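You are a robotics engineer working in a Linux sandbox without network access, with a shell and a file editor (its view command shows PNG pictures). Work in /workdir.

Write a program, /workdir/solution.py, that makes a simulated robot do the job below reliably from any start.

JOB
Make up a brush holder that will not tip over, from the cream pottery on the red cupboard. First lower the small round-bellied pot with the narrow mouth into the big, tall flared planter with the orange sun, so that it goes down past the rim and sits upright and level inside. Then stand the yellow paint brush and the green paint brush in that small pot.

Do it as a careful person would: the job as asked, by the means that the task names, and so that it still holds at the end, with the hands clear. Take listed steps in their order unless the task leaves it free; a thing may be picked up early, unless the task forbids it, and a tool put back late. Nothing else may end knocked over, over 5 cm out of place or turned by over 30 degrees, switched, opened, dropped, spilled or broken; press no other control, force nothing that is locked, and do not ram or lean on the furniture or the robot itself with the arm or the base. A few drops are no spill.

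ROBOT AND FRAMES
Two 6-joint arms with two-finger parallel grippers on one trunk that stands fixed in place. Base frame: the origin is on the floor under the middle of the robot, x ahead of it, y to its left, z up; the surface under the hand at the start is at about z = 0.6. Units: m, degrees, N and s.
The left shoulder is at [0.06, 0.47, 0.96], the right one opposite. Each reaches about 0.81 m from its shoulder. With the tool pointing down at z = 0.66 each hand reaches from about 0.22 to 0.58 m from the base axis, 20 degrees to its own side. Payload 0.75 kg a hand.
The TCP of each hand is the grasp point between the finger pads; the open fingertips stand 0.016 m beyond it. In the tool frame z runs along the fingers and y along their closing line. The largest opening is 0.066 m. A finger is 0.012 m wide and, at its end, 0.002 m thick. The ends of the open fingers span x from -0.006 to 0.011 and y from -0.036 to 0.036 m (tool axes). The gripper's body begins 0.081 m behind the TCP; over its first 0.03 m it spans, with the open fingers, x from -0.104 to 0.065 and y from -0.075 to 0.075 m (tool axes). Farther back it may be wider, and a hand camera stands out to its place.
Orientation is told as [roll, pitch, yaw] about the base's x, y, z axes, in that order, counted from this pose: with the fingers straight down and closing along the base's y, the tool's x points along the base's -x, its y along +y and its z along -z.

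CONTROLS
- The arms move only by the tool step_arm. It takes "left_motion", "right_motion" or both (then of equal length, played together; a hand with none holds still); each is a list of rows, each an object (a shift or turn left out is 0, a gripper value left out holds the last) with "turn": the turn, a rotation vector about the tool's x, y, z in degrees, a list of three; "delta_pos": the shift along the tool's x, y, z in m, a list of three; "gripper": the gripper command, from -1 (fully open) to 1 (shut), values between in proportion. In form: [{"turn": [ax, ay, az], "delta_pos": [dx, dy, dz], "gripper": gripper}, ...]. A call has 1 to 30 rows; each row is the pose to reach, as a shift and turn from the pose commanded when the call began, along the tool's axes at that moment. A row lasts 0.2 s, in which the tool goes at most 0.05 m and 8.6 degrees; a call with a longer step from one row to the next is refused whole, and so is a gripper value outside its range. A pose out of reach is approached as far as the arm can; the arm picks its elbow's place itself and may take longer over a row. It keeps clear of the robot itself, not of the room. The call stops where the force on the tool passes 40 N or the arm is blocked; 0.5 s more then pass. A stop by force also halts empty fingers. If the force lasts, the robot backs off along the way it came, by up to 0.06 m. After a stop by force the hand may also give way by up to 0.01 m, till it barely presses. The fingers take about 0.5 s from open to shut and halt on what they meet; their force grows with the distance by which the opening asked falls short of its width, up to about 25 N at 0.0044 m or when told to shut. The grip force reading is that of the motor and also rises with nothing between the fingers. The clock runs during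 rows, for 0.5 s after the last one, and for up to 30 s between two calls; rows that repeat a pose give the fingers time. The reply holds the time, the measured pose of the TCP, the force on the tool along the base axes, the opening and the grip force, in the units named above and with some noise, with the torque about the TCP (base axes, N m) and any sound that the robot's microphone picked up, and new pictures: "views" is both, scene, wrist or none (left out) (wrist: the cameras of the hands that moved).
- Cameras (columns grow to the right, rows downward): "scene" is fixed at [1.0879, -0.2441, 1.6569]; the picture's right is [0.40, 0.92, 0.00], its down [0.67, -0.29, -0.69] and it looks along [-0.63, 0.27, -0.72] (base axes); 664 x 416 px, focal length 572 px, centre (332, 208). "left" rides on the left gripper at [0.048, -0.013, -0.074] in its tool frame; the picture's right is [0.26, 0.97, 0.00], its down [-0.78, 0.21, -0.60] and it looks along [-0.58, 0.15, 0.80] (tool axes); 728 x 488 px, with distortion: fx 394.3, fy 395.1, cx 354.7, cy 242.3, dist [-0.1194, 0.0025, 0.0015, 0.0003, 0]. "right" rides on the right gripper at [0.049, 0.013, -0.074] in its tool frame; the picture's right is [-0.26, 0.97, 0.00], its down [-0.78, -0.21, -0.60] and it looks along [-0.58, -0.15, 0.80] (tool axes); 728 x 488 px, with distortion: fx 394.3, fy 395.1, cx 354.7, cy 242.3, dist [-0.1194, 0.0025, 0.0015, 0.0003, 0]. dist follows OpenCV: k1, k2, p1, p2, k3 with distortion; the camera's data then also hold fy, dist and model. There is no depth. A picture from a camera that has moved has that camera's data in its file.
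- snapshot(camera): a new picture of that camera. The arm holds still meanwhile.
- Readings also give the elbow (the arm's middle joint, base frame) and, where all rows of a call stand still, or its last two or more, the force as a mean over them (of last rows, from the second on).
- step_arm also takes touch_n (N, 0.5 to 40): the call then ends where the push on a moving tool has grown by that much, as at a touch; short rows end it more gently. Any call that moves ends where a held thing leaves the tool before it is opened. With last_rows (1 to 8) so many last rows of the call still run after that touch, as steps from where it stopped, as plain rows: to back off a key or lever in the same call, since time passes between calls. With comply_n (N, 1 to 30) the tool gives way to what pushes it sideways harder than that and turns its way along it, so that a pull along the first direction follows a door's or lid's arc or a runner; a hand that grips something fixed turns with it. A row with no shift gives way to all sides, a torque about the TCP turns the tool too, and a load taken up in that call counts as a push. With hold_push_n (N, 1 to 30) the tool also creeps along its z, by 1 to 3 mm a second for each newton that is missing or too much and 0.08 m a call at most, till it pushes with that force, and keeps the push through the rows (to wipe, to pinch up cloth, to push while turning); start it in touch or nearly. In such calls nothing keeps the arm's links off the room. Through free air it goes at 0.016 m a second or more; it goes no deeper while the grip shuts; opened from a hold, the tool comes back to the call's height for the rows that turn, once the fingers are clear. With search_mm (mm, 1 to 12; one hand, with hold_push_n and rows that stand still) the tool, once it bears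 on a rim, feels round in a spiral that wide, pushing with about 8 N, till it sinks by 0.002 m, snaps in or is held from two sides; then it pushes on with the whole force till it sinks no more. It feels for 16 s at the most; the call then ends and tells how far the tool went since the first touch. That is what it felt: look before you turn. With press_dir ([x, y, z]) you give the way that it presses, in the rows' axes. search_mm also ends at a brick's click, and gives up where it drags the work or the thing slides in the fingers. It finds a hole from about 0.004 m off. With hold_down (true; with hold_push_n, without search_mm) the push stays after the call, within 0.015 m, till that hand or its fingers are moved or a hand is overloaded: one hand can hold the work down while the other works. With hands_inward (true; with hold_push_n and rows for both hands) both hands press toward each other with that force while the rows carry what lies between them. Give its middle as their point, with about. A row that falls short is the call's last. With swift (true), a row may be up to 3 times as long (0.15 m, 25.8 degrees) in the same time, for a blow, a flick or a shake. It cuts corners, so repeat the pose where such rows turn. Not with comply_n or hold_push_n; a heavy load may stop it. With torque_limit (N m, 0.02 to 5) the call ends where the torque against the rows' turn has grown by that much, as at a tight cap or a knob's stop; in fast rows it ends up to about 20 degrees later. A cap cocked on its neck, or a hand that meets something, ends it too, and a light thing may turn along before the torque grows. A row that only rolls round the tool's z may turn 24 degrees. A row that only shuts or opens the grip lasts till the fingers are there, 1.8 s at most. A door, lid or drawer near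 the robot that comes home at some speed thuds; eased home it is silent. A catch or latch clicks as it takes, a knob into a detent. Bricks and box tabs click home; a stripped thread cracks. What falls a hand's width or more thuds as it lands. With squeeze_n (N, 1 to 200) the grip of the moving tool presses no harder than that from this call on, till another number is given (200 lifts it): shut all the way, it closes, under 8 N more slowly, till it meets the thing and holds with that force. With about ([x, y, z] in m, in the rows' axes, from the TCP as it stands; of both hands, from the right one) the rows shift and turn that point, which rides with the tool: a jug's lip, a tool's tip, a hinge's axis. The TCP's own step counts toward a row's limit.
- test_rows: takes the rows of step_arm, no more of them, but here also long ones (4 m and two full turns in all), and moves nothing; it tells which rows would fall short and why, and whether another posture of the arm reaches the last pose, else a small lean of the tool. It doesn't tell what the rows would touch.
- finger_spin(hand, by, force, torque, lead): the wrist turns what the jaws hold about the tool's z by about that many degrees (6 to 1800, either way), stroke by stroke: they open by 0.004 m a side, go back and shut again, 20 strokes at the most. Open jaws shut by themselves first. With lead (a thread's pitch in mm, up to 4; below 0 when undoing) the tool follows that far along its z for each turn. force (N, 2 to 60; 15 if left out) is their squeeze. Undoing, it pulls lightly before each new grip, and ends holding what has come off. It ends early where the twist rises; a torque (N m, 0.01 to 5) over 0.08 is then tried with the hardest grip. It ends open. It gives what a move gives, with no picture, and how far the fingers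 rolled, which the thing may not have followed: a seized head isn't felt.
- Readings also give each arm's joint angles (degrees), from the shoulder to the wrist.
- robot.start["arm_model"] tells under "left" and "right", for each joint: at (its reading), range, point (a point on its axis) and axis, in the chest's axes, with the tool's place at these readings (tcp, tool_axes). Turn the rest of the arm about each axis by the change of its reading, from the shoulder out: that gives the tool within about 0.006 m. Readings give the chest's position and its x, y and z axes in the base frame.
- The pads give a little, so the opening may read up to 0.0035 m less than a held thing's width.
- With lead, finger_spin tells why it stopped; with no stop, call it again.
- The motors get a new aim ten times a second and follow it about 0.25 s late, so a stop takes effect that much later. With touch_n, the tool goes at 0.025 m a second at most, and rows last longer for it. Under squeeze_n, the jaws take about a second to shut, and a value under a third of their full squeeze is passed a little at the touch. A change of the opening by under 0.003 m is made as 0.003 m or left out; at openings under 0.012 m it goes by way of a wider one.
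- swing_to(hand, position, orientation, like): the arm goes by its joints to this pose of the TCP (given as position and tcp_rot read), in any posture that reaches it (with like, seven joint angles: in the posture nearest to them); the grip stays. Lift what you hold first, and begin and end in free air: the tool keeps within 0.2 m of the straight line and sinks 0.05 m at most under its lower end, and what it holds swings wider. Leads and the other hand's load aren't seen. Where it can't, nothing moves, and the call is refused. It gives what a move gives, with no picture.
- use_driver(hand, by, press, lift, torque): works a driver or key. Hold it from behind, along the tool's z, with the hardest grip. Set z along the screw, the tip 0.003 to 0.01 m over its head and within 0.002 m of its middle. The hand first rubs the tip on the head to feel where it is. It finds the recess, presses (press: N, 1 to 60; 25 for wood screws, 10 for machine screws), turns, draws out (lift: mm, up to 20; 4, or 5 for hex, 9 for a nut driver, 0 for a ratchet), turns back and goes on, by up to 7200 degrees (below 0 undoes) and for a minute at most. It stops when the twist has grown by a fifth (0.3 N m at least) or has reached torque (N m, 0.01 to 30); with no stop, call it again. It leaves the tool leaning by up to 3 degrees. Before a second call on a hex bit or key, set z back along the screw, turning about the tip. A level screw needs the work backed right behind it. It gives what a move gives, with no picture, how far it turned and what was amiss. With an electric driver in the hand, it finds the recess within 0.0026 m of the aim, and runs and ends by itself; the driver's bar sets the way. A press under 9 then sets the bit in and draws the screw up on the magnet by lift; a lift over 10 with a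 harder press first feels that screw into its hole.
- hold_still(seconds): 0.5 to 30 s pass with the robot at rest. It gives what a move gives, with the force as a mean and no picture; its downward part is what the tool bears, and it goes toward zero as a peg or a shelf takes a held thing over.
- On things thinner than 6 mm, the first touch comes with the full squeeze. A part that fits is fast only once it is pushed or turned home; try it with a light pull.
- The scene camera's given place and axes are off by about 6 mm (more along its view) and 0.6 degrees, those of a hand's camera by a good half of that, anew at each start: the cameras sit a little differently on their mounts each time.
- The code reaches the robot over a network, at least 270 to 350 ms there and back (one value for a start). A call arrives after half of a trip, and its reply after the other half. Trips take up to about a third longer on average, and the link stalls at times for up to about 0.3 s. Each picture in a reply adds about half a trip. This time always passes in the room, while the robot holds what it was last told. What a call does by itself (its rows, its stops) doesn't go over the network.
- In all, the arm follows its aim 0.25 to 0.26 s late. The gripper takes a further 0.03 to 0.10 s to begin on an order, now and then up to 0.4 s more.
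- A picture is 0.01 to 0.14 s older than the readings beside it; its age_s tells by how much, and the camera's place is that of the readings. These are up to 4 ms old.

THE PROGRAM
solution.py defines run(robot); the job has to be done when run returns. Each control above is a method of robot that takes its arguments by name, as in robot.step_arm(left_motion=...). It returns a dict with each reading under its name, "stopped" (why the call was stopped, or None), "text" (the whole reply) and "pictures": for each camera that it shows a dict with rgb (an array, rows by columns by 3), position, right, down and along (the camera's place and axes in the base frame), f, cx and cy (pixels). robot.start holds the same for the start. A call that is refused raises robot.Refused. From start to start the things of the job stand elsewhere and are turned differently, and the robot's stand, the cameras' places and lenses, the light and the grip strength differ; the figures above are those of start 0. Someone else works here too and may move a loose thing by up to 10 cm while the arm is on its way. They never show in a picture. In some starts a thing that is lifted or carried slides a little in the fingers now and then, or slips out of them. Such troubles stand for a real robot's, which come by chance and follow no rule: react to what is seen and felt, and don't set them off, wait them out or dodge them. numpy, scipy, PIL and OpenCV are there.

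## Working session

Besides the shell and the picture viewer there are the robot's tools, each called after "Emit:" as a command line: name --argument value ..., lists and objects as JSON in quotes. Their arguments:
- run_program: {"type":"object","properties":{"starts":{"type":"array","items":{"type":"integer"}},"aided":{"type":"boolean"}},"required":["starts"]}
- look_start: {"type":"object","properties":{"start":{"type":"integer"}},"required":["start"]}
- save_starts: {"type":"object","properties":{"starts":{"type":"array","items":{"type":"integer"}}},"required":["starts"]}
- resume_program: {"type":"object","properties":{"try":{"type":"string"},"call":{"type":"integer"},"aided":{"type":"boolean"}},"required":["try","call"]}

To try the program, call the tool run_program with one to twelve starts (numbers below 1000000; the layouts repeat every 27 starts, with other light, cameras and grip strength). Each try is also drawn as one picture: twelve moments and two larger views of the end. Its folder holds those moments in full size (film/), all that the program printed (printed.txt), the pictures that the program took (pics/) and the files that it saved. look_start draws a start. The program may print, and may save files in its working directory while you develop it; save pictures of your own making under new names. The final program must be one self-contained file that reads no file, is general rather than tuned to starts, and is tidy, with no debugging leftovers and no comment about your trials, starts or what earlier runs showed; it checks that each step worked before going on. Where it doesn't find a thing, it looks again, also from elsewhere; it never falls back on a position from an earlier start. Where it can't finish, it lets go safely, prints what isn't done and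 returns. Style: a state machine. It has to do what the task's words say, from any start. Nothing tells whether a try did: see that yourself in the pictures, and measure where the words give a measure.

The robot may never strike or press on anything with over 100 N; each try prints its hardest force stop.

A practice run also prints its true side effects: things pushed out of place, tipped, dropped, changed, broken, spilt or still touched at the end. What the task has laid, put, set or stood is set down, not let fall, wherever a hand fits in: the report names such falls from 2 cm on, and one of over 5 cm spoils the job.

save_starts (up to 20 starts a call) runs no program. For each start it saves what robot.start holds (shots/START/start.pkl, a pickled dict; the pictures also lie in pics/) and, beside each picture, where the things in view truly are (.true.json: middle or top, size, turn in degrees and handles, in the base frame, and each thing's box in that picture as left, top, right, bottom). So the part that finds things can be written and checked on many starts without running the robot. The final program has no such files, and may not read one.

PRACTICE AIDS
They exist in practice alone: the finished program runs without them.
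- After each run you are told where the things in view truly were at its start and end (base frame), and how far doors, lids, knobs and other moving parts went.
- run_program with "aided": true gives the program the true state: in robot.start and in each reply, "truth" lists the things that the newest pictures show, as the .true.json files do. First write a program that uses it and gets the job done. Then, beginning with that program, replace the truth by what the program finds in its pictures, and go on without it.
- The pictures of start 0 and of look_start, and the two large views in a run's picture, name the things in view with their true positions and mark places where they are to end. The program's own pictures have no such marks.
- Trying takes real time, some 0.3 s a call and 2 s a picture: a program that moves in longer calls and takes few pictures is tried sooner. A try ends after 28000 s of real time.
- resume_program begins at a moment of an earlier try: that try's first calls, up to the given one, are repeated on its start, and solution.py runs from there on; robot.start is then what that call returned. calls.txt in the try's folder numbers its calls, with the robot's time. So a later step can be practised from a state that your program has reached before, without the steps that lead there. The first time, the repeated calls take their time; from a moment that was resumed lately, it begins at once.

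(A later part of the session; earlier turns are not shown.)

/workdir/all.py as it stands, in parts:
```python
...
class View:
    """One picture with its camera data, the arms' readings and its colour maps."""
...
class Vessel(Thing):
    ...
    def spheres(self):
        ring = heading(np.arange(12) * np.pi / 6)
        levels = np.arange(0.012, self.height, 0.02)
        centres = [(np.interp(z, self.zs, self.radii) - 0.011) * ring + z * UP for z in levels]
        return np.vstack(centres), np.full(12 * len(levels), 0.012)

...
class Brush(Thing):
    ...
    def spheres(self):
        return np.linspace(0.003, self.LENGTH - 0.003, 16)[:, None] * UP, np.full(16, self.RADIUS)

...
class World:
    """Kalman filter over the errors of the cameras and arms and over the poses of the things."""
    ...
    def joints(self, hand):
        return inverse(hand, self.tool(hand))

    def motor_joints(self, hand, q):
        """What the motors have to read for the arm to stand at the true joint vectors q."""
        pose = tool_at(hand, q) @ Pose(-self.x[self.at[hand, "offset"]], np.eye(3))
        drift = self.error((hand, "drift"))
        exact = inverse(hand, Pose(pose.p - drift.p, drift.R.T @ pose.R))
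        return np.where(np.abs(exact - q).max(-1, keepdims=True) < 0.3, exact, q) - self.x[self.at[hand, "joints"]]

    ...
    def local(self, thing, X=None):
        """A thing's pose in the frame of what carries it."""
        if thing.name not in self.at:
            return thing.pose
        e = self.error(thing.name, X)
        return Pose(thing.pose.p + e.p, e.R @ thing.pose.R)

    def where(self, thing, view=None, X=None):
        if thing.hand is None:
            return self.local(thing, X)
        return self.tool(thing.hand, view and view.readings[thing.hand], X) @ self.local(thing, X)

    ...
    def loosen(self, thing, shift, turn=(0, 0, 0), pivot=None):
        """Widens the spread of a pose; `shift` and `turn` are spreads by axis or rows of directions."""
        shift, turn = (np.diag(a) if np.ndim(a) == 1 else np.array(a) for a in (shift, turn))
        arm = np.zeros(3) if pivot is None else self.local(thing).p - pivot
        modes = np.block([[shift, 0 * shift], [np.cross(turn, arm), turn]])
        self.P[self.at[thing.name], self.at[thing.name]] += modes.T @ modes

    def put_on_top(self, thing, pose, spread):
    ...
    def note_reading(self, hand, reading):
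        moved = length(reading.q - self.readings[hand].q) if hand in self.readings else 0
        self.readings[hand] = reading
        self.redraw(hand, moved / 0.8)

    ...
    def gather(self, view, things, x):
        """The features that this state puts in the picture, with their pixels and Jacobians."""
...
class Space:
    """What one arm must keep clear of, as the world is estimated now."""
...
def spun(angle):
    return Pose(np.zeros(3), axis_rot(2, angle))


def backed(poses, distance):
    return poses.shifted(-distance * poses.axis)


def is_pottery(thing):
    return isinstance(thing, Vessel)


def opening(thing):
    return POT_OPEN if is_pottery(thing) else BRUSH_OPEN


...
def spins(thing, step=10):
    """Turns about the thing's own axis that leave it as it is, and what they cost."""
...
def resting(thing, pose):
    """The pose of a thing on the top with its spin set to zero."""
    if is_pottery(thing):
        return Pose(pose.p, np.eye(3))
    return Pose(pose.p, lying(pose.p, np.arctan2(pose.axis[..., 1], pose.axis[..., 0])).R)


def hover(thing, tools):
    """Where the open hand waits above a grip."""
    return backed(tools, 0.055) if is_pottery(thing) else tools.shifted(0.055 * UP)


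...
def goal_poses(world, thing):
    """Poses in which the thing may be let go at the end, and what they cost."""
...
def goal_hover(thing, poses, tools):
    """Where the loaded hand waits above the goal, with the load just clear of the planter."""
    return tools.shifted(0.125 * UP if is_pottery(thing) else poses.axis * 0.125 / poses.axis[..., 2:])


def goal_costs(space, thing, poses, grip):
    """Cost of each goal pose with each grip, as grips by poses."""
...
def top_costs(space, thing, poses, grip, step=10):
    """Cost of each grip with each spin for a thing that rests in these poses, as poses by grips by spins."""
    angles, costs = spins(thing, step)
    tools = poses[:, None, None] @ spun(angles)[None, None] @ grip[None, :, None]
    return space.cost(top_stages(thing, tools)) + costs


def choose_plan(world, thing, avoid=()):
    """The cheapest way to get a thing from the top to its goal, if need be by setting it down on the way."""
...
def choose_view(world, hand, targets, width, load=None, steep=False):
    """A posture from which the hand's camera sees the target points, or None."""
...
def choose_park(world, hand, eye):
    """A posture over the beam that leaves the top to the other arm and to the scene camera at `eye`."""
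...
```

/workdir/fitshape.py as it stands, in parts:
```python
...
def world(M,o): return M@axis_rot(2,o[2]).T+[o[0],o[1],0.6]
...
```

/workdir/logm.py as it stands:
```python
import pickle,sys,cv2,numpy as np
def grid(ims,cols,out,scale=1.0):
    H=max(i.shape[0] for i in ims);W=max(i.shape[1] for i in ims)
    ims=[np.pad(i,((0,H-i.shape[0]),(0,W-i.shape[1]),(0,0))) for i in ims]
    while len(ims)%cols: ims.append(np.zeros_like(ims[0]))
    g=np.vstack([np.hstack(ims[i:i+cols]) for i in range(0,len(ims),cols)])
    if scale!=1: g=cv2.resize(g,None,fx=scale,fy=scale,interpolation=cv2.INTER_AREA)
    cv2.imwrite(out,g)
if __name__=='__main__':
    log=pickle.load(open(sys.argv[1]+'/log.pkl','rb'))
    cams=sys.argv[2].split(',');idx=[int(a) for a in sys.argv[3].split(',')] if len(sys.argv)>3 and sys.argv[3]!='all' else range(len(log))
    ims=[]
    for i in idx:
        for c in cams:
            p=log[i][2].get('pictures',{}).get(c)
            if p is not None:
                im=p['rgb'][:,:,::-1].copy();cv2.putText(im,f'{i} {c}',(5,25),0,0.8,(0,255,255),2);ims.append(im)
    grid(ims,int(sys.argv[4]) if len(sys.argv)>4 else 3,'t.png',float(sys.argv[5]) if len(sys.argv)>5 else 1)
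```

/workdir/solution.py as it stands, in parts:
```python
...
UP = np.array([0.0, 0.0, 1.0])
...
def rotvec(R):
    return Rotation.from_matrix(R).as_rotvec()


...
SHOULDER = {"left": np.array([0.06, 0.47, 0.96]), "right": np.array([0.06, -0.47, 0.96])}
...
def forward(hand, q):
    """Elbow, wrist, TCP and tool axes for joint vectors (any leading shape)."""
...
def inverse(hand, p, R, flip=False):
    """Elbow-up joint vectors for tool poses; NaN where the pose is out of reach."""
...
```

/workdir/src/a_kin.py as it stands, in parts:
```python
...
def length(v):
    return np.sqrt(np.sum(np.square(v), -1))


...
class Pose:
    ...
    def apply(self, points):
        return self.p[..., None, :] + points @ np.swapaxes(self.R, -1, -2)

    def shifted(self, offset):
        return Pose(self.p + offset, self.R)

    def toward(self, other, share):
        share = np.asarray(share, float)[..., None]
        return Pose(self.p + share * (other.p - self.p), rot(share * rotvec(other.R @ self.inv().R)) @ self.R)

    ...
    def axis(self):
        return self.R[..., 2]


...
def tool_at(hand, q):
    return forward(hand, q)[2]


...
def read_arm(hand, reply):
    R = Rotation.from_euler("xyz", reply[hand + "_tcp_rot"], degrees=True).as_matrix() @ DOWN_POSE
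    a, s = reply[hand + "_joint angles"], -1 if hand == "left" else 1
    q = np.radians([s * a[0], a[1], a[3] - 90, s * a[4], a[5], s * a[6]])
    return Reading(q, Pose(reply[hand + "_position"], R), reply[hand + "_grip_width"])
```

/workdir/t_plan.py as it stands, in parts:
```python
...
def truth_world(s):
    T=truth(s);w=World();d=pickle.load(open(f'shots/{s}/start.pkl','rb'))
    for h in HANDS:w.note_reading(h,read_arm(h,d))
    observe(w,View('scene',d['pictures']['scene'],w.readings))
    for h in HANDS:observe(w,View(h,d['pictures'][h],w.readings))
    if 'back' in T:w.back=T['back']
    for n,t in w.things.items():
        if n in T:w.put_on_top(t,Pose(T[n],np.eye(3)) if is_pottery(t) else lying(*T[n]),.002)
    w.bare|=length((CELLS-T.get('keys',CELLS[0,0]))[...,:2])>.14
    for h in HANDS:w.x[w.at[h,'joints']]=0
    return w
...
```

```bash
cd /workdir; cat > src/h_arm.py <<'EOF'


# ---------------------------------------------------------------- moving an arm

class Setback(Exception):
    """A step did not go as planned."""


class Arm:
    """Moves one arm along joint paths and makes up for the lag that friction leaves in its joints."""

    def __init__(self, robot, world, hand):
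        self.robot, self.world, self.hand = robot, world, hand
        self.command = world.readings[hand].q
        self.way = np.zeros(6)              # the way that each joint last went
        self.learned = np.zeros((2, 6))     # further lag when going up and going down

    @property
    def width(self):
        return self.world.readings[self.hand].width

    @property
    def tool(self):
        return self.world.tool(self.hand)

    def lag(self, q, way):
        """The reading less the command, once the joints have come to rest after going these ways."""
        reach = length((forward(self.hand, q)[1] - SHOULDER[self.hand])[:2])
        rising = np.array([-0.12, -0.3, -0.7, -0.15, 0.55, -0.1]) * DEG + self.learned[0]
        falling = np.array([0.14, 0.2 + 3.2 * reach, 0.1, 0.1, 0.8, 0.25]) * DEG + self.learned[1]
        return np.where(way > 0, rising, np.where(way < 0, falling, 0))

    def send(self, commands, width=None, **options):
        """Plays rows that pass through these joint commands; returns the last reply."""
        for first in range(0, len(commands), 30):
            batch = np.array(commands[first:first + 30])
            steps = tool_at(self.hand, self.command).inv() @ tool_at(self.hand, batch)
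            rows = [{"delta_pos": p.tolist(), "turn": turn.tolist()} for p, turn in zip(steps.p, rotvec(steps.R) / DEG)]
            if width is not None:
                rows[0]["gripper"] = float(np.clip(1 - 2 * width / FULL_OPEN, -1, 1))
            try:
                reply = self.robot.step_arm(**{self.hand + "_motion": rows}, **options)
            except self.robot.Refused as refusal:
                raise Setback(f"a move was refused ({refusal})")
            for hand in HANDS:
                self.world.note_reading(hand, read_arm(hand, reply))
            self.command = batch[-1]
            if reply["stopped"]:
                self.command, self.way = self.world.readings[self.hand].q, np.zeros(6)
                raise Setback(f"the {self.hand} arm stopped: {reply['stopped']}")
        return reply

    def rest(self, width=None, rows=1, **options):
        return self.send([self.command] * rows, width, **options)

    def follow(self, legs, step=0.04, width=None, free=True):
        """Goes through legs of true joint vectors, `step` metres a row, with a short halt after each."""
        start = here = self.world.readings[self.hand].q
        last, commands, travel = self.command, [], np.zeros(6)
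        for leg in legs:
            corners = [last]
            for there in self.world.motor_joints(self.hand, np.array(leg)):
                change = there - here
                way = np.where(np.abs(change) > 0.06 * DEG, np.sign(change), self.way)
                travel = np.where(way == self.way, travel, 0) + np.abs(change)
                corners += [here - self.lag(here, way), there - self.lag(there, way)]
                here, self.way = there, way
            fine = np.vstack([np.linspace(a, b, int(np.abs(b - a).max() / (0.3 * DEG)) + 2)[:-1]
                              for a, b in zip(corners, corners[1:])] + corners[-1:])
            tools = tool_at(self.hand, fine)
            turns = length(rotvec((tools[:-1].inv() @ tools[1:]).R))
            need = np.maximum(length(np.diff(tools.p, axis=0)) / step, turns / min(7 * DEG, 5 * step))
            clock = np.r_[0, np.cumsum(np.maximum(need, np.abs(np.diff(fine, axis=0)).max(1) / (9 * DEG)) + 1e-9)]
            ticks = np.linspace(0, clock[-1], int(clock[-1]) + 2)[1:]
            last = corners[-1]
            commands += list(np.stack([np.interp(ticks, clock, column) for column in fine.T], -1)) + [last]
        self.send(commands, width)
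        if free:
            q = self.world.readings[self.hand].q
            surprise = np.clip(q - here, -2 * DEG, 2 * DEG) * np.where(travel > 0.5 * DEG, 0.8, 0.5)
            self.learned += surprise * np.where([self.way >= 0, self.way <= 0], 1, 0.4)

    def line(self, goal, step=0.015, width=None, free=True):
        """Goes straight to a true tool pose."""
        start = self.tool
        count = int(length(goal.p - start.p) / 0.015 + length(rotvec(goal.R @ start.R.T)) / (5 * DEG)) + 1
        q = inverse(self.hand, start.toward(goal, np.arange(1, count + 1) / count))
        here = self.world.joints(self.hand)
        slack = Space(self.world, self.hand, other_arm=False).slack
        allowed = np.minimum(slack(here), 0) - np.array([10, 2, 10, 15, 7, 5]) * DEG
        if not (slack(q) > allowed).all() or np.abs(np.diff(np.vstack([here, q]), axis=0)).max() > 40 * DEG:
            raise Setback(f"a straight move is out of the {self.hand} arm's reach")
        self.follow([q], step, width, free)

    def trim(self, goal, within=0.002):
        """Closes what is left of the gap to a true tool pose."""
        for _ in range(3):
            if length(goal.p - self.tool.p) + 0.06 * length(rotvec(goal.R @ self.tool.R.T)) < within:
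                return
            self.line(goal)

    def travel(self, goal, width=None, load=None):
        """Goes through free air to a true joint vector."""
        space = Space(self.world, self.hand)
        path = space.path(self.world.joints(self.hand), goal, max(self.width, width or 0), load)
        if path is None:
            raise Setback(f"no free path for the {self.hand} arm")
        self.follow([[q] for q in path], 0.03 if load else 0.04, width)
EOF
cat > src/i_job.py <<'EOF'


# ---------------------------------------------------------------- the job as a state machine

class Job:
    """Each state is a method that does one step, checks it and returns the next state."""

    def __init__(self, robot):
        self.robot, self.world = robot, World()
        for hand in HANDS:
            self.world.note_reading(hand, read_arm(hand, robot.start))
        self.arms = {hand: Arm(robot, self.world, hand) for hand in HANDS}
        self.pot, self.planter = self.world.things["pot"], self.world.things["planter"]
        self.order = [self.world.things[name] for name in ("pot", "yellow", "green")]
        self.eye = np.array(robot.start["pictures"]["scene"]["position"])
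        self.done, self.parked = set(), set()
        self.looks = dict.fromkeys(HANDS, 0)
        self.tried = {thing: [] for thing in self.order}
        self.plan = self.goal = None

    def run(self):
        state = self.survey
        for _ in range(200):
            try:
                state = state()
            except Setback as setback:
                print("Setback:", setback)
                return
            if state is None:
                return

    # helpers

    def take_in(self, pictures):
        """Feeds pictures to the estimate; returns the last picture and how well each thing matched in it."""
        for camera in ("scene",) + HANDS:
            if camera in pictures:
                view = View(camera, pictures[camera], self.world.readings)
                matched = observe(self.world, view)
                if camera != "scene" and sum(m[0] for m in matched.values()) > 60:
                    self.looks[camera] += 1
        return view, matched

    def look(self, hand, scene=False):
        pictures = self.arms[hand].rest(views="both" if scene else "wrist")["pictures"]
        return self.take_in({name: p for name, p in pictures.items() if name in ("scene", hand)})

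    def load(self, hand):
        return next(((t, self.world.local(t)) for t in self.order if t.hand == hand), None)

    def park(self, hand):
        if hand not in self.parked:
            for q in choose_park(self.world, hand, self.eye):
                try:
                    self.arms[hand].travel(q)
                    return self.parked.add(hand)
                except Setback:
                    continue
            raise Setback(f"no place to park the {hand} arm")

    def travel(self, hand, q, width=None):
        self.park(HANDS[hand == "left"])
        self.parked.discard(hand)
        self.arms[hand].travel(q, width, self.load(hand))

    def look_at(self, hand, targets, steep=False):
        self.park(HANDS[hand == "left"])
        load = self.load(hand)
        q = choose_view(self.world, hand, targets, self.arms[hand].width if load else FULL_OPEN, load, steep)
        if q is None:
            return None, {}
        self.travel(hand, q, None if load else FULL_OPEN)
        return self.look(hand)

    def outline(self, thing):
        return self.world.where(thing).apply(thing.spheres()[0][::5])

    def grip_pose(self):
        thing = self.plan.thing
        return resting(thing, self.world.where(thing)) @ spun(self.plan.spin) @ self.plan.grip

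    # states

    def survey(self):
        self.take_in(self.robot.start["pictures"])
        for hand in HANDS:
            self.park(hand)
        self.take_in(self.robot.snapshot(camera="scene")["pictures"])
        return self.decide

    def decide(self):
        thing = next((t for t in self.order if t not in self.done), None)
        if thing is None:
            return self.finish
        self.plan = choose_plan(self.world, thing, self.tried[thing])
        if self.plan is None:
            raise Setback("no plan")
        if self.looks[self.plan.hand] < 2:
            self.look_at(self.plan.hand, self.outline(thing))
            return self.decide
        return self.approach

    def approach(self):
        hand, thing = self.plan.hand, self.plan.thing
        arm, planned = self.arms[hand], self.grip_pose()
        self.travel(hand, inverse(hand, hover(thing, planned)), opening(thing))
        self.world.loosen(thing, [0.002, 0.002, 0])
        _, matched = self.look(hand, scene=True)
        if not thing.known or length(self.grip_pose().p - planned.p) > 0.015:
            return self.decide
        arm.trim(hover(thing, self.grip_pose()), 0.004)
        return self.grasp

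    def grasp(self):
        hand, thing = self.plan.hand, self.plan.thing
        arm, target = self.arms[hand], self.grip_pose()
        if is_pottery(thing):
            arm.line(target, 0.012)
            arm.trim(target)
        else:
            arm.line(target.shifted(0.01 * UP))
            arm.trim(target.shifted(0.01 * UP), 0.003)
            arm.line(target.shifted(-0.004 * UP), 0.006, free=False)
        self.look(hand)
        arm.rest(0, rows=2)
        miss = (arm.tool.inv() @ target).p * [1, 0, 1]
        held = (spun(self.plan.spin) @ self.plan.grip).inv().shifted(miss)
        if not is_pottery(thing):
            held = self.plan.grip.inv().shifted(miss)
        self.world.put(thing, held, [0.002, 0.001, 0.002], np.array([8, 3, 4] if is_pottery(thing) else [1, 5, 1]) * DEG,
                       hand, np.zeros(3))
        return self.lift

    def lift(self):
        hand = self.plan.hand
        arm = self.arms[hand]
        arm.line(arm.tool.shifted(0.04 * UP), 0.012)
        self.look(hand, scene=True)
        return self.carry

    def destination(self):
        """The pose for the held thing that is best for the grip as it now is."""
        hand, thing = self.plan.hand, self.plan.thing
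        space, grip = Space(self.world, hand), self.world.local(thing).inv()
        if self.plan.relay is None:
            poses, costs = goal_poses(self.world, thing)
            costs = costs + goal_costs(space, thing, poses, grip[None])[0]
            tools = poses @ grip
        else:
            poses = self.plan.relay[None] @ spun(spins(thing)[0])
            costs = top_costs(space, thing, self.plan.relay[None], grip[None])[0, 0]
        costs = costs + 0.5 * length((inverse(hand, poses @ grip) - self.world.joints(hand)) * REACH)
        costs = np.nan_to_num(costs, nan=np.inf)
        if not np.isfinite(costs.min()):
            raise Setback("no destination")
        self.goal = poses[costs.argmin()]

    def above_goal(self):
        tool = self.goal @ self.world.local(self.plan.thing).inv()
        return goal_hover(self.plan.thing, self.goal, tool) if self.plan.relay is None else tool.shifted(0.03 * UP)

    def carry(self):
        hand, thing = self.plan.hand, self.plan.thing
        self.destination()
        self.travel(hand, inverse(hand, self.above_goal()))
        base = self.planter if is_pottery(thing) else self.pot
        before = self.world.where(base).p
        self.look(hand, scene=True)
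        if self.plan.relay is None:
            self.goal = self.goal.shifted(self.world.where(base).p - before)
        self.arms[hand].trim(self.above_goal(), 0.003)
        return self.lower

    def lower(self):
        hand, thing = self.plan.hand, self.plan.thing
        arm, target = self.arms[hand], self.goal @ self.world.local(thing).inv()
        above = self.above_goal()
        if self.plan.relay is None:
            halfway = above.toward(target, 0.55)
            arm.line(halfway)
            arm.trim(halfway)
            self.look(hand, scene=True)
        if is_pottery(thing) or self.plan.relay is not None:
            arm.line(target.shifted(0.01 * UP), 0.01)
            arm.trim(target.shifted(0.01 * UP))
            arm.line(target.shifted(-0.004 * UP), 0.006, free=False)
        else:
            arm.line(target, 0.01)
        self.look(hand, scene=True)
        return self.release

    def release(self):
        hand, thing = self.plan.hand, self.plan.thing
        arm, pose = self.arms[hand], self.world.where(thing)
        arm.rest(POT_LOOSE if is_pottery(thing) else BRUSH_OPEN, rows=2)
        if self.plan.relay is not None:
            self.world.put_on_top(thing, pose, 0.004)
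            arm.line(hover(thing, arm.tool))
        elif is_pottery(thing):
            self.world.put(thing, self.goal, [0.003, 0.003, 0.001], np.array([2, 2, 3]) * DEG)
            arm.line(backed(arm.tool, 0.03))
            arm.line(arm.tool.shifted(0.04 * UP))
        else:
            self.world.put(thing, pose, [0.004] * 3, [0.1] * 3)
            arm.line(backed(arm.tool, 0.07))
        self.look(hand, scene=True)
        if self.plan.relay is None:
            self.look_at(hand, self.outline(self.pot)[-3:], steep=True)
            self.done.add(thing)
        return self.decide

    def finish(self):
        for hand in HANDS:
            self.park(hand)


def run(robot):
    Job(robot).run()
EOF
cat > src/z_dev.py <<'EOF'


# ================= dev only
import pickle as _pk, time as _tm, traceback as _tb
np.set_printoptions(suppress=True, linewidth=200, precision=1)
_LOG, _N = [], [0]
_TR = open("trace.txt", "w")
def _t(*a):
    print(*a, file=_TR, flush=True)
class _Rec:
    def __init__(s, r): s.r = r; s.Refused = r.Refused; s.start = r.start; _LOG.append(("start", {}, r.start))
    def __getattr__(s, n):
        def f(**k):
            o = getattr(s.r, n)(**k); _LOG.append((n, k, o)); return o
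        return f
def _overlay(world, view, rgb):
    im = (255 * (rgb[:, :, ::-1] / 255.) ** .75).astype('u1').copy()
    things = [t for t in world.things.values() if t.known]
    if view.camera != 'scene': things.append(world.fingers[view.camera])
    for thing, f, u, ok, scale, J in world.gather(view, things, world.x):
        for p, o in zip(u, ok):
            if o: cv2.circle(im, (int(round(p[0] * 8)), int(round(p[1] * 8))), 8 if len(u) > 2 else 20, (255, 255, 0) if thing.name in ('pot', 'yellow') else (255, 0, 255) if thing.name == 'green' else (0, 255, 0), -1 if len(u) > 2 else 1, cv2.LINE_AA, 3)
    return im
def _pose(w, t):
    if not t.known: return t.name[:3] + "?"
    P = w.where(t); c = P.p if is_pottery(t) else P.p + .09 * P.axis
    s = t.name[:3] + ("*" if t.hand else "") + str(np.round(1e3 * c).astype(int).tolist()).replace(" ", "")
    tilt = np.degrees(np.arccos(np.clip(P.axis[2], -1, 1)))
    return s + ("t%.0f" % tilt if is_pottery(t) and tilt > .5 else "" if is_pottery(t) else "t%.0fy%.0f" % (tilt, np.degrees(np.arctan2(P.axis[1], P.axis[0]))))
_vi = View.__init__
def _vinit(s, camera, picture, readings): _vi(s, camera, picture, readings); s.rgb = picture["rgb"]
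View.__init__ = _vinit
_ob = observe
def observe(world, view, *a, **k):
    m = _ob(world, view, *a, **k); n = _N[0]; _N[0] += 1
    im = _overlay(world, view, view.rgb); cv2.putText(im, f"{n} c{len(_LOG) - 1}", (5, 25), 0, .7, (0, 255, 255), 2)
    cv2.imwrite(f"v{n:03d}.jpg", im)
    _t(f"  v{n} {view.camera[0]}", *[_pose(world, t) for t in world.things.values() if t.name not in ("bowl", "cup")], *[f"{k[:3]}{a}/{b}" for k, (a, b) in m.items() if k not in ("bowl", "cup")])
    return m
_fo = Arm.follow
def _follow(s, legs, *a, **k):
    try: _fo(s, legs, *a, **k)
    finally:
        g = tool_at(s.hand, np.array(legs[-1][-1])); o = _LOG[-1][2]
        _t(f"    c{len(_LOG) - 1} {s.hand[0]} legs{len(legs)} err", 1e3 * (s.tool.p - g.p), "%.1fdeg" % np.degrees(length(rotvec(s.tool.R @ g.R.T))), "q", np.round(np.degrees(s.world.readings[s.hand].q)).astype(int), "F", np.array(o.get(s.hand + "_contact_force", 0)), "w%.1f" % (1e3 * s.width), o.get("stopped") or "")
Arm.follow = _follow
def _wrap(name):
    f = getattr(Job, name)
    def g(s, *a, **k):
        _t(name, "" if s.plan is None else s.plan.thing.name, "t=%.0f" % next((o["clock"] for _, _, o in _LOG[::-1] if "clock" in o), 0), "w", *["%.1f" % (1e3 * x.width) for x in s.arms.values()])
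        r = f(s, *a, **k)
        if name == "decide" and s.plan is not None:
            p = s.plan; g = p.grip
            _t("  plan", p.hand, p.thing.name, "g%.0f" % np.degrees(np.arcsin(g.R[1, 2])) if is_pottery(p.thing) else "s%.0f p%.0f%s" % (1e3 * g.apply(np.array([[.003, 0, .013]]))[0, 2], np.degrees(np.arcsin(-g.R[2, 2])), "f" if g.R[2, 0] < 0 else ""), "spin%.0f" % np.degrees(p.spin), "cost%.1f" % p.cost, None if p.relay is None else 1e3 * p.relay.p)
        return r
    setattr(Job, name, g)
for _n in ("survey decide search approach grasp lift carry lower release inspect recover finish give_up").split():
    if hasattr(Job, _n): _wrap(_n)
_run = run
def run(robot):
    try: _run(_Rec(robot))
    except Exception:
        _t(_tb.format_exc()); print(_tb.format_exc()[-600:])
    finally:
        for _, _, o in _LOG:
            for p in o.get("pictures", {}).values():
                p["rgb"] = cv2.imencode(".png", p["rgb"])[1] if p["rgb"].ndim == 3 else p["rgb"]
        _pk.dump(_LOG, open("log.pkl", "wb"))
EOF
cat > build.sh <<'EOF'
#!/bin/sh
# ./build.sh dev | final
cd /workdir; if [ "$1" = final ]; then cat src/[a-y]_*.py > solution.py; else cat src/[a-z]_*.py > solution.py; fi; python3 -m py_compile solution.py && wc -l solution.py
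EOF
cat > vm.py <<'EOF'
import sys,cv2,glob
from logm import grid
d=glob.glob(f'/workdir/runs/{sys.argv[1]}*')[0]
grid([cv2.imread(f'{d}/v{int(i):03d}.jpg') for i in sys.argv[2].split(',')],int(sys.argv[3]) if len(sys.argv)>3 else 3,'/workdir/t.png',float(sys.argv[4]) if len(sys.argv)>4 else .8)
EOF
chmod +x build.sh; ./build.sh dev; df -h /workdir | tail -1
```

```text
1618 solution.py
/dev/vda        252G  1.8G   80G   3% /
```

Emit:
run_program --starts '[9]'

```text
start 9: the program ran to its end; ended at 185 s after 78 calls; force stops 0; side effects: none; picture: runs/006_start9/film.png
truly, at the start (base frame, m): sun pinch pot middle [0.378, -0.307, 0.641], turned -98.0 degrees; sun planter top [0.486, -0.104, 0.607], turned 104.0 degrees; paint brush middle [0.239, -0.219, 0.604], turned 47.0 degrees; sun cup top [0.378, -0.307, 0.607], turned -98.0 degrees; paint brush middle [0.514, -0.396, 0.604], turned -100.0 degrees; key bunch middle [0.295, -0.014, 0.61], turned -70.0 degrees; rota sheet middle [0.283, -0.013, 0.601], its own corners [[0.249, 0.115, 0.601], [0.152, -0.012, 0.6], [0.318, -0.14, 0.605], [0.415, -0.013, 0.6]], 100% lying open; candle holder middle [0.665, -0.425, 1.039], turned -90.0 degrees; saucer middle [0.665, -0.309, 1.03], turned -98.0 degrees; envelope pack middle [0.628, -0.128, 1.024], turned -90.0 degrees; cream bud vase middle [0.665, -0.309, 1.078], turned -98.0 degrees; sun planter middle [0.486, -0.104, 0.657], turned 104.0 degrees; candle middle [0.665, -0.425, 1.135], turned -90.0 degrees; card pack middle [0.662, -0.543, 1.059], turned -90.0 degrees; striped mug middle [0.66, 0.04, 1.051], turned -90.0 degrees; card holder middle [0.661, -0.543, 1.072], turned -90.0 degrees
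truly, at the end (base frame, m): sun pinch pot middle [0.488, -0.099, 0.648], turned -175.0 degrees; sun planter top [0.486, -0.103, 0.607], turned 104.0 degrees; paint brush middle [0.482, -0.128, 0.689], turned -102.0 degrees; sun cup top [0.488, -0.099, 0.614], turned -175.0 degrees; paint brush middle [0.494, -0.131, 0.696], turned -92.0 degrees; cream bud vase middle [0.665, -0.309, 1.078], turned -98.0 degrees; saucer middle [0.665, -0.309, 1.03], turned -98.0 degrees; candle holder middle [0.665, -0.425, 1.039], turned -90.0 degrees; candle middle [0.665, -0.425, 1.135], turned -90.0 degrees; glazed vase middle [0.66, 0.2, 1.086], turned 43.0 degrees; envelope pack middle [0.628, -0.128, 1.024], turned -90.0 degrees; card pack middle [0.662, -0.543, 1.059], turned -90.0 degrees; card holder middle [0.661, -0.543, 1.072], turned -90.0 degrees
```

View /workdir/runs/006_start9/film.png

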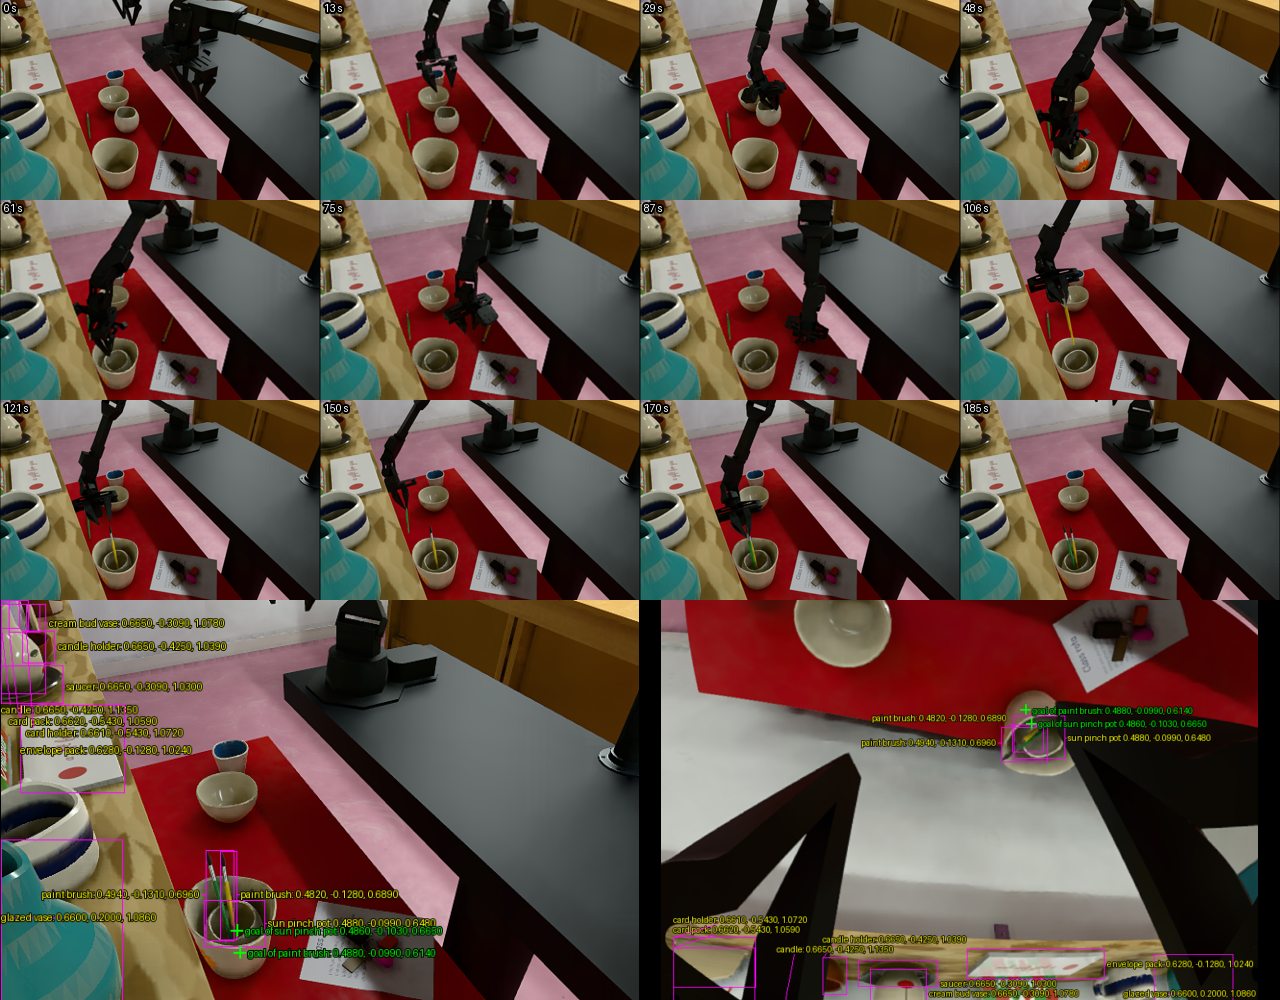

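```bash
cd /workdir; cat runs/006_start9/trace.txt | cut -c1-190
```

```text
survey  t=0 w 66.0 66.0
  v0 s pot[376,-317,600] pla[484,-116,600] yel[240,-227,604]t90y47 gre[512,-407,604]t90y-100 pot76/82 pla53/57 yel18/18 gre18/18
  v1 l pot[374,-314,600] pla[482,-111,600] yel[237,-224,604]t90y47 gre[510,-404,604]t90y-101 pot55/64 pla29/104 gre0/7
  v2 r pot[375,-312,600] pla[483,-109,600] yel[239,-222,604]t90y47 gre[510,-401,604]t90y-101 pot111/111 pla49/107 gre18/18
    c1 l legs1 err [ 0.4  2.1 -3.1] 1.4deg q [-28 -32  26  -1  82   3] F [ 8.2 -5.5  7.3] w66.0 
    c2 r legs1 err [ 2.4 -0.3 -2.3] 0.1deg q [ 15 -30  24   2  84   3] F [ 3.1  2.2 -7.5] w66.0 
  v3 s pot[375,-311,600] pla[483,-109,600] yel[238,-222,604]t90y47 gre[510,-401,604]t90y-101 pot77/82 pla53/58 yel18/18 gre18/18
decide  t=7 w 66.0 66.0
    c4 r legs1 err [-0.7 -1.   2.4] 0.2deg q [10 17 39 49 36 46] F [3.4 0.2 7.3] w66.0 
  v4 r pot[373,-311,600] pla[481,-109,600] yel[236,-223,604]t90y47 gre[507,-400,604]t90y-101 pot151/151 yel16/16 gre11/18
  plan right pot g0 spin120 cost2.9 None
decide pot t=13 w 66.0 66.0
  plan right pot g0 spin130 cost2.9 None
approach pot t=13 w 66.0 66.0
    c6 r legs1 err [ 0.3  0.  -0.4] 0.6deg q [ 20  33  26  30  39 -39] F [-10.   -3.5   5.3] w33.9 
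  v5 s pot[374,-311,600] pla[481,-109,600] yel[236,-222,604]t90y47 gre[508,-400,604]t90y-101 pot73/82 pla54/62 yel18/18 gre18/18
  v6 r pot[373,-311,600] pla[481,-109,600] yel[236,-222,604]t90y47 gre[507,-400,604]t90y-101 pot155/188 pla19/118 yel1/1 gre3/14
grasp pot t=19 w 66.0 33.9
    c8 r legs1 err [ 1.3 -1.2 -0.2] 0.4deg q [ 22  42  26  36  32 -45] F [-6.7 -3.1  8.3] w33.9 
    c9 r legs1 err [0.7 1.2 0. ] 0.3deg q [ 22  42  26  37  32 -45] F [-4.6 -2.6  6.2] w33.9 
  v7 r pot[373,-311,600] pla[480,-109,600] yel[236,-222,604]t90y47 gre[507,-400,604]t90y-101 pot125/167 pla19/80 yel1/1 gre4/10
lift pot t=26 w 66.0 5.1
    c12 r legs1 err [-3.3 -1.3 -3.8] 0.7deg q [ 23  35  28  33  36 -40] F [ 10.1   4.  -16.7] w4.5 
  v8 s pot*[360,-307,632]t6 pla[480,-109,600] yel[236,-222,604]t90y47 gre[507,-399,604]t90y-100 pot41/82 pla53/63 yel18/18 gre18/18
  v9 r pot*[361,-307,633]t5 pla[480,-109,600] yel[236,-222,604]t90y47 gre[507,-399,604]t90y-100 pot102/176 pla10/97 yel2/2 gre2/11
carry pot t=30 w 66.0 4.5
    c14 r legs3 err [-1.1 -2.  -7.7] 1.0deg q [ 39  49 -28  11  55  65] F [-16.4 -14.8   2.2] w4.2 
  v10 s pot*[477,-105,721] pla[479,-109,600] yel[235,-222,604]t90y47 gre[506,-399,604]t90y-101 pot35/94 pla37/49 yel18/18 gre18/18
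  v11 r pot*[477,-109,719] pla[480,-108,600] yel[236,-222,604]t90y47 gre[507,-399,604]t90y-101 pot10/178 pla15/23 gre0/9
    c16 r legs1 err [-3.4 -1.2 -7.4] 1.2deg q [ 39  49 -29  10  57  67] F [  1.2   1.1 -12.2] w4.2 
    c17 r legs1 err [-2.4  1.4 -1.2] 0.4deg q [ 39  49 -29  10  57  67] F [11.7 10.  -9.3] w4.2 
    c18 r legs1 err [-0.6  1.2 -0.4] 0.3deg q [ 39  49 -29  10  57  67] F [  0.1   0.4 -11.2] w4.2 
lower pot t=43 w 66.0 4.2
    c19 r legs1 err [1.5 0.3 2.3] 0.6deg q [ 38  55 -28  11  49  65] F [-17.4 -14.7   3.9] w4.2 
    c20 r legs1 err [ 0.1  0.2 -0.1] 0.4deg q [ 38  56 -28  11  49  66] F [-17.4 -15.1   3.1] w4.2 
  v12 s pot*[480,-107,662] pla[480,-108,600] yel[236,-222,604]t90y47 gre[507,-399,604]t90y-101 pot24/84 pla38/59 yel18/18 gre14/18
  v13 r pot*[479,-107,663] pla[479,-108,600] yel[235,-222,604]t90y47 gre[507,-399,604]t90y-101 pot11/178 pla9/35 gre4/18
    c22 r legs1 err [-0.3  1.2  1.7] 0.2deg q [ 39  61 -30  12  46  64] F [-15.1 -12.2   5.4] w4.2 
    c23 r legs1 err [0.6 0.5 0.2] 0.6deg q [ 38  61 -30  12  45  65] F [-1.3 -0.8  2.9] w4.2 
    c24 r legs1 err [2.1 2.  7.5] 0.5deg q [ 38  63 -31  12  45  64] F [-17.8 -12.8  10. ] w4.2 
  v14 s pot*[482,-105,610]t1 pla[479,-108,600] yel[235,-222,604]t90y47 gre[507,-399,604]t90y-100 pot20/68 pla40/65 yel18/18 gre13/18
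  v15 r pot*[483,-104,611]t1 pla[479,-108,600] yel[235,-222,604]t90y47 gre[506,-399,604]t90y-101 pot12/178 pla3/23
release pot t=55 w 66.0 4.2
    c27 r legs1 err [3.1 2.8 8.6] 0.7deg q [ 38  57 -27  12  45  64] F [ 17.8  15.1 -11.2] w18.3 
    c28 r legs1 err [-0.1 -1.3  0.5] 0.2deg q [ 38  52 -26  11  49  65] F [17.7 13.4 -9.4] w18.3 
  v16 s pot[480,-106,607]t1 pla[479,-109,600] yel[235,-223,604]t90y47 gre[506,-400,604]t90y-101 pot44/68 pla45/65 yel18/18 gre16/18
  v17 r pot[480,-105,607]t1 pla[480,-109,600] yel[235,-222,604]t90y47 gre[506,-399,604]t90y-101 pot42/170 pla35/79 gre0/18
    c30 r legs1 err [ 1.4 -1.   1.8] 0.5deg q [ 40  35   2   7  28 144] F [14.7 12.  -6.6] w66.0 
  v18 r pot[480,-104,607]t1 pla[480,-109,600] yel[235,-222,604]t90y47 gre[506,-399,604]t90y-101 pot48/152 pla94/124 yel0/15 gre18/18
decide pot t=67 w 66.0 66.0
  plan right yellow s141 p25 spin-10 cost1.6 None
approach yellow t=67 w 66.0 66.0
    c33 r legs2 err [ 3.   1.5 -0.9] 0.7deg q [  56   52    2   -4   60 -161] F [2.1 0.8 4.9] w32.1 
  v19 s pot[480,-104,607]t2 pla[480,-109,600] yel[235,-222,604]t90y47 gre[506,-399,604]t90y-101 pot44/69 pla53/65 yel9/18 gre18/18
  v20 r pot[480,-104,607]t2 pla[480,-109,600] yel[235,-223,604]t90y47 gre[507,-399,604]t90y-101 yel18/18
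    c35 r legs1 err [ 1.1  0.5 -0.4] 0.2deg q [  56   52    3   -4   61 -161] F [  8.2  10.2 -12.5] w32.1 
grasp yellow t=83 w 66.0 32.1
    c36 r legs1 err [-0.2 -0.7  2.1] 0.2deg q [  56   58    0   -4   57 -161] F [-6.6 -9.6  8.5] w32.1 
    c37 r legs1 err [-0.7 -1.3  2.8] 0.5deg q [  56   60   -2   -4   57 -160] F [-10.4 -16.2  20.8] w31.5 
  v21 r pot[480,-104,607]t2 pla[480,-109,600] yel[235,-223,604]t90y47 gre[507,-399,604]t90y-101 yel18/18
lift yellow t=90 w 66.0 6.9
    c40 r legs1 err [-0.1 -0.6 -1.2] 0.3deg q [  56   54    2   -4   59 -160] F [  7.1   9.2 -14.1] w6.9 
  v22 s pot[480,-104,607]t2 pla[480,-109,600] yel*[233,-223,643]t90y47 gre[507,-400,604]t90y-101 pot47/68 pla53/65 yel0/18 gre18/18
  v23 r pot[480,-104,607]t2 pla[480,-109,600] yel*[232,-223,645]t93y46 gre[507,-400,604]t90y-101 yel17/18
carry yellow t=93 w 66.0 6.9
    c43 r legs3 err [ 0.9  0.9 -0.4] 0.2deg q [14 41  9 97 72 43] F [ 13.6   5.2 -10.3] w6.9 
  v24 s pot[480,-104,607]t2 pla[480,-109,600] yel*[479,-139,830]t13y-89 gre[507,-399,604]t90y-101 pot48/68 pla53/64 yel18/18 gre18/18
  v25 r pot[479,-104,607]t2 pla[480,-109,600] yel*[479,-140,829]t12y-88 gre[507,-399,604]t90y-101 pot21/135 pla32/140 yel10/18
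    c45 r legs1 err [0.4 0.5 0.5] 0.2deg q [14 40  9 96 71 43] F [ 14.    3.7 -11.1] w6.9 
lower yellow t=108 w 66.0 6.9
    c46 r legs1 err [ 0.7 -0.  -0.7] 0.2deg q [ 16  51   5 100  71  36] F [-11.6  -3.8   8.9] w6.9 
  v26 s pot[479,-104,607]t2 pla[480,-109,600] yel*[480,-127,761]t13y-90 gre[507,-399,604]t90y-101 pot47/69 pla52/65 yel17/18 gre18/18
  v27 r pot[479,-105,607]t2 pla[480,-109,600] yel*[480,-128,761]t12y-90 gre[507,-399,604]t90y-101 pot23/156 pla17/140 yel9/18
    c48 r legs1 err [ 0.6  0.6 -0.2] 0.4deg q [ 17  61  -1 103  70  32] F [-11.9  -4.1   8.9] w6.9 
  v28 s pot[479,-105,607]t2 pla[480,-109,600] yel*[480,-115,705]t12y-92 gre[507,-399,604]t90y-101 pot47/69 pla50/65 yel11/13 gre13/18
  v29 r pot[479,-104,607]t2 pla[480,-109,600] yel*[480,-115,706]t12y-92 gre[507,-399,604]t90y-101 pot9/185 pla38/140 yel8/18
release yellow t=116 w 66.0 6.9
    c51 r legs1 err [ 1.2  0.3 -0.3] 0.6deg q [ 9 57  5 96 75 30] F [ 12.3   3.3 -13.9] w31.8 
  v30 s pot[479,-104,607]t2 pla[480,-109,600] yel[479,-122,706]t16y-93 gre[507,-399,604]t90y-101 pot45/69 pla52/65 yel11/14 gre17/18
  v31 r pot[479,-104,607]t2 pla[480,-109,600] yel? gre[507,-399,604]t90y-101 pot31/104 pla61/140
    c53 r legs1 err [-2.1 -0.8 -2.9] 0.5deg q [ 35  42 -12  20  46 128] F [ 1.5 -1.1 -7.1] w65.7 
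  v32 r pot[480,-104,607]t2 pla[480,-109,600] yel[452,-200,604]t90y75 gre[507,-399,604]t90y-101 pot46/154 pla71/120 yel8/8 gre18/18
decide yellow t=127 w 66.0 65.7
  plan right green s141 p25 spin-10 cost1.2 None
approach green t=127 w 66.0 65.7
    c56 r legs2 err [-2.7  2.2 -1.2] 0.9deg q [  -9   54   -1   36   51 -107] F [-0.3  0.3  4.2] w31.8 
  v33 s pot[480,-104,607]t2 pla[480,-109,600] yel[452,-200,604]t90y75 gre[507,-399,604]t90y-101 pot46/69 pla53/65 yel0/1 gre18/18
  v34 r pot[480,-104,607]t2 pla[481,-109,600] yel[452,-200,604]t90y75 gre[508,-398,604]t90y-101 pla9/105 yel0/18 gre18/18
    c58 r legs1 err [4.  0.6 1.4] 0.5deg q [  -9   53   -2   35   51 -107] F [-3.6  1.5 -8.6] w31.8 
    c59 r legs1 err [0.3 1.2 0.5] 0.2deg q [  -9   53   -2   35   51 -106] F [ 15.1  -1.9 -11.8] w31.8 
grasp green t=140 w 66.0 31.8
    c60 r legs1 err [-0.9 -0.3  0.3] 0.3deg q [  -9   60   -5   36   48 -109] F [-11.9   0.8   9.8] w31.8 
    c61 r legs1 err [ 0.3 -0.1  2.3] 0.1deg q [  -9   62   -7   37   48 -109] F [-17.9   1.1  16.3] w30.9 
  v35 r pot[480,-104,607]t2 pla[481,-109,600] yel[452,-200,604]t90y75 gre[508,-398,604]t90y-101 pla2/109 yel0/18 gre18/18
lift green t=147 w 66.0 6.9
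    c64 r legs1 err [-1.   0.5 -1. ] 0.1deg q [  -9   56   -3   36   50 -108] F [ 13.5  -1.9 -12.7] w6.9 
  v36 s pot[480,-104,607]t2 pla[481,-109,600] yel[452,-200,604]t90y75 gre*[507,-398,640]t87y-100 pot45/69 pla52/65 yel0/1 gre18/18
  v37 r pot[480,-104,607]t2 pla[481,-109,600] yel[452,-200,604]t90y75 gre*[507,-398,641]t88y-100 pla0/110 yel0/18 gre11/18
carry green t=150 w 66.0 6.9
    c66 r legs2 err [-1.8 -0.2 -3.3] 0.8deg q [15 38 10 92 67 47] F [2.2 0.5 2.9] w6.9 
  v38 s pot[480,-104,607]t2 pla[481,-109,600] yel[453,-200,604]t90y75 gre*[476,-142,825]t11y-88 pot47/69 pla52/64 yel0/1 gre16/18
  v39 r pot[480,-104,607]t2 pla[481,-109,600] yel? gre*[476,-142,825]t11y-87 pot16/131 pla28/138 gre8/18
    c68 r legs1 err [ 0.6 -1.   0.5] 0.3deg q [14 38  9 92 68 46] F [  0.1   1.3 -10. ] w6.9 
lower green t=162 w 66.0 6.9
    c69 r legs1 err [ 0.6 -0.5  0.2] 0.2deg q [16 49  6 97 67 39] F [-12.2  -4.8   7.9] w6.9 
  v40 s pot[480,-104,607]t2 pla[481,-109,600] yel? gre*[480,-127,761]t12y-90 pot46/69 pla52/64 gre16/18
  v41 r pot[480,-104,607]t2 pla[481,-109,600] yel[576,133,604]t90y88 gre*[480,-127,761]t13y-90 pot18/152 pla18/140 yel16/18 gre5/18
    c71 r legs1 err [11.2 -1.6 15.6] 1.6deg q [ 17  57   0 100  67  36] F [-11.9  -9.4  21.3] w6.9 
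  v42 s pot[480,-104,607]t2 pla[481,-108,600] yel[576,133,604]t90y88 gre*[489,-114,720]t14y-92 pot40/69 pla51/63 gre13/14
  v43 r pot[480,-104,607]t2 pla[481,-108,600] yel[576,133,604]t90y88 gre*[490,-115,722]t15y-93 pot7/171 pla38/140 yel9/16 gre3/18
release green t=170 w 66.0 6.9
    c74 r legs1 err [-1.5  2.  -5.3] 0.7deg q [ 9 53  6 93 71 34] F [ 12.2   3.3 -13.7] w31.8 
  v44 s pot[480,-104,607]t2 pla[482,-109,600] yel[577,133,604]t90y88 gre[483,-108,722]t12y-105 pot41/69 pla52/60 gre11/14
  v45 r pot[480,-104,607]t2 pla[482,-109,600] yel[577,133,604]t90y88 gre? pot26/105 pla70/140 yel4/12
    c76 r legs1 err [-4.2  0.8 -2.2] 1.0deg q [ 35  43 -12  25  49  91] F [ 1.3 -0.1 -9.4] w65.7 
  v46 r pot[480,-104,607]t2 pla[482,-109,600] yel[577,133,604]t90y88 gre? pot40/158 pla76/122
decide green t=180 w 66.0 65.7
  plan right green s141 p25 spin-10 cost1.2 None
finish green t=180 w 66.0 65.7
    c78 r legs1 err [-1.4 -0.9 -0.1] 0.6deg q [ 29 -31  25   3  84   2] F [9.4 5.7 4.9] w65.7 
```

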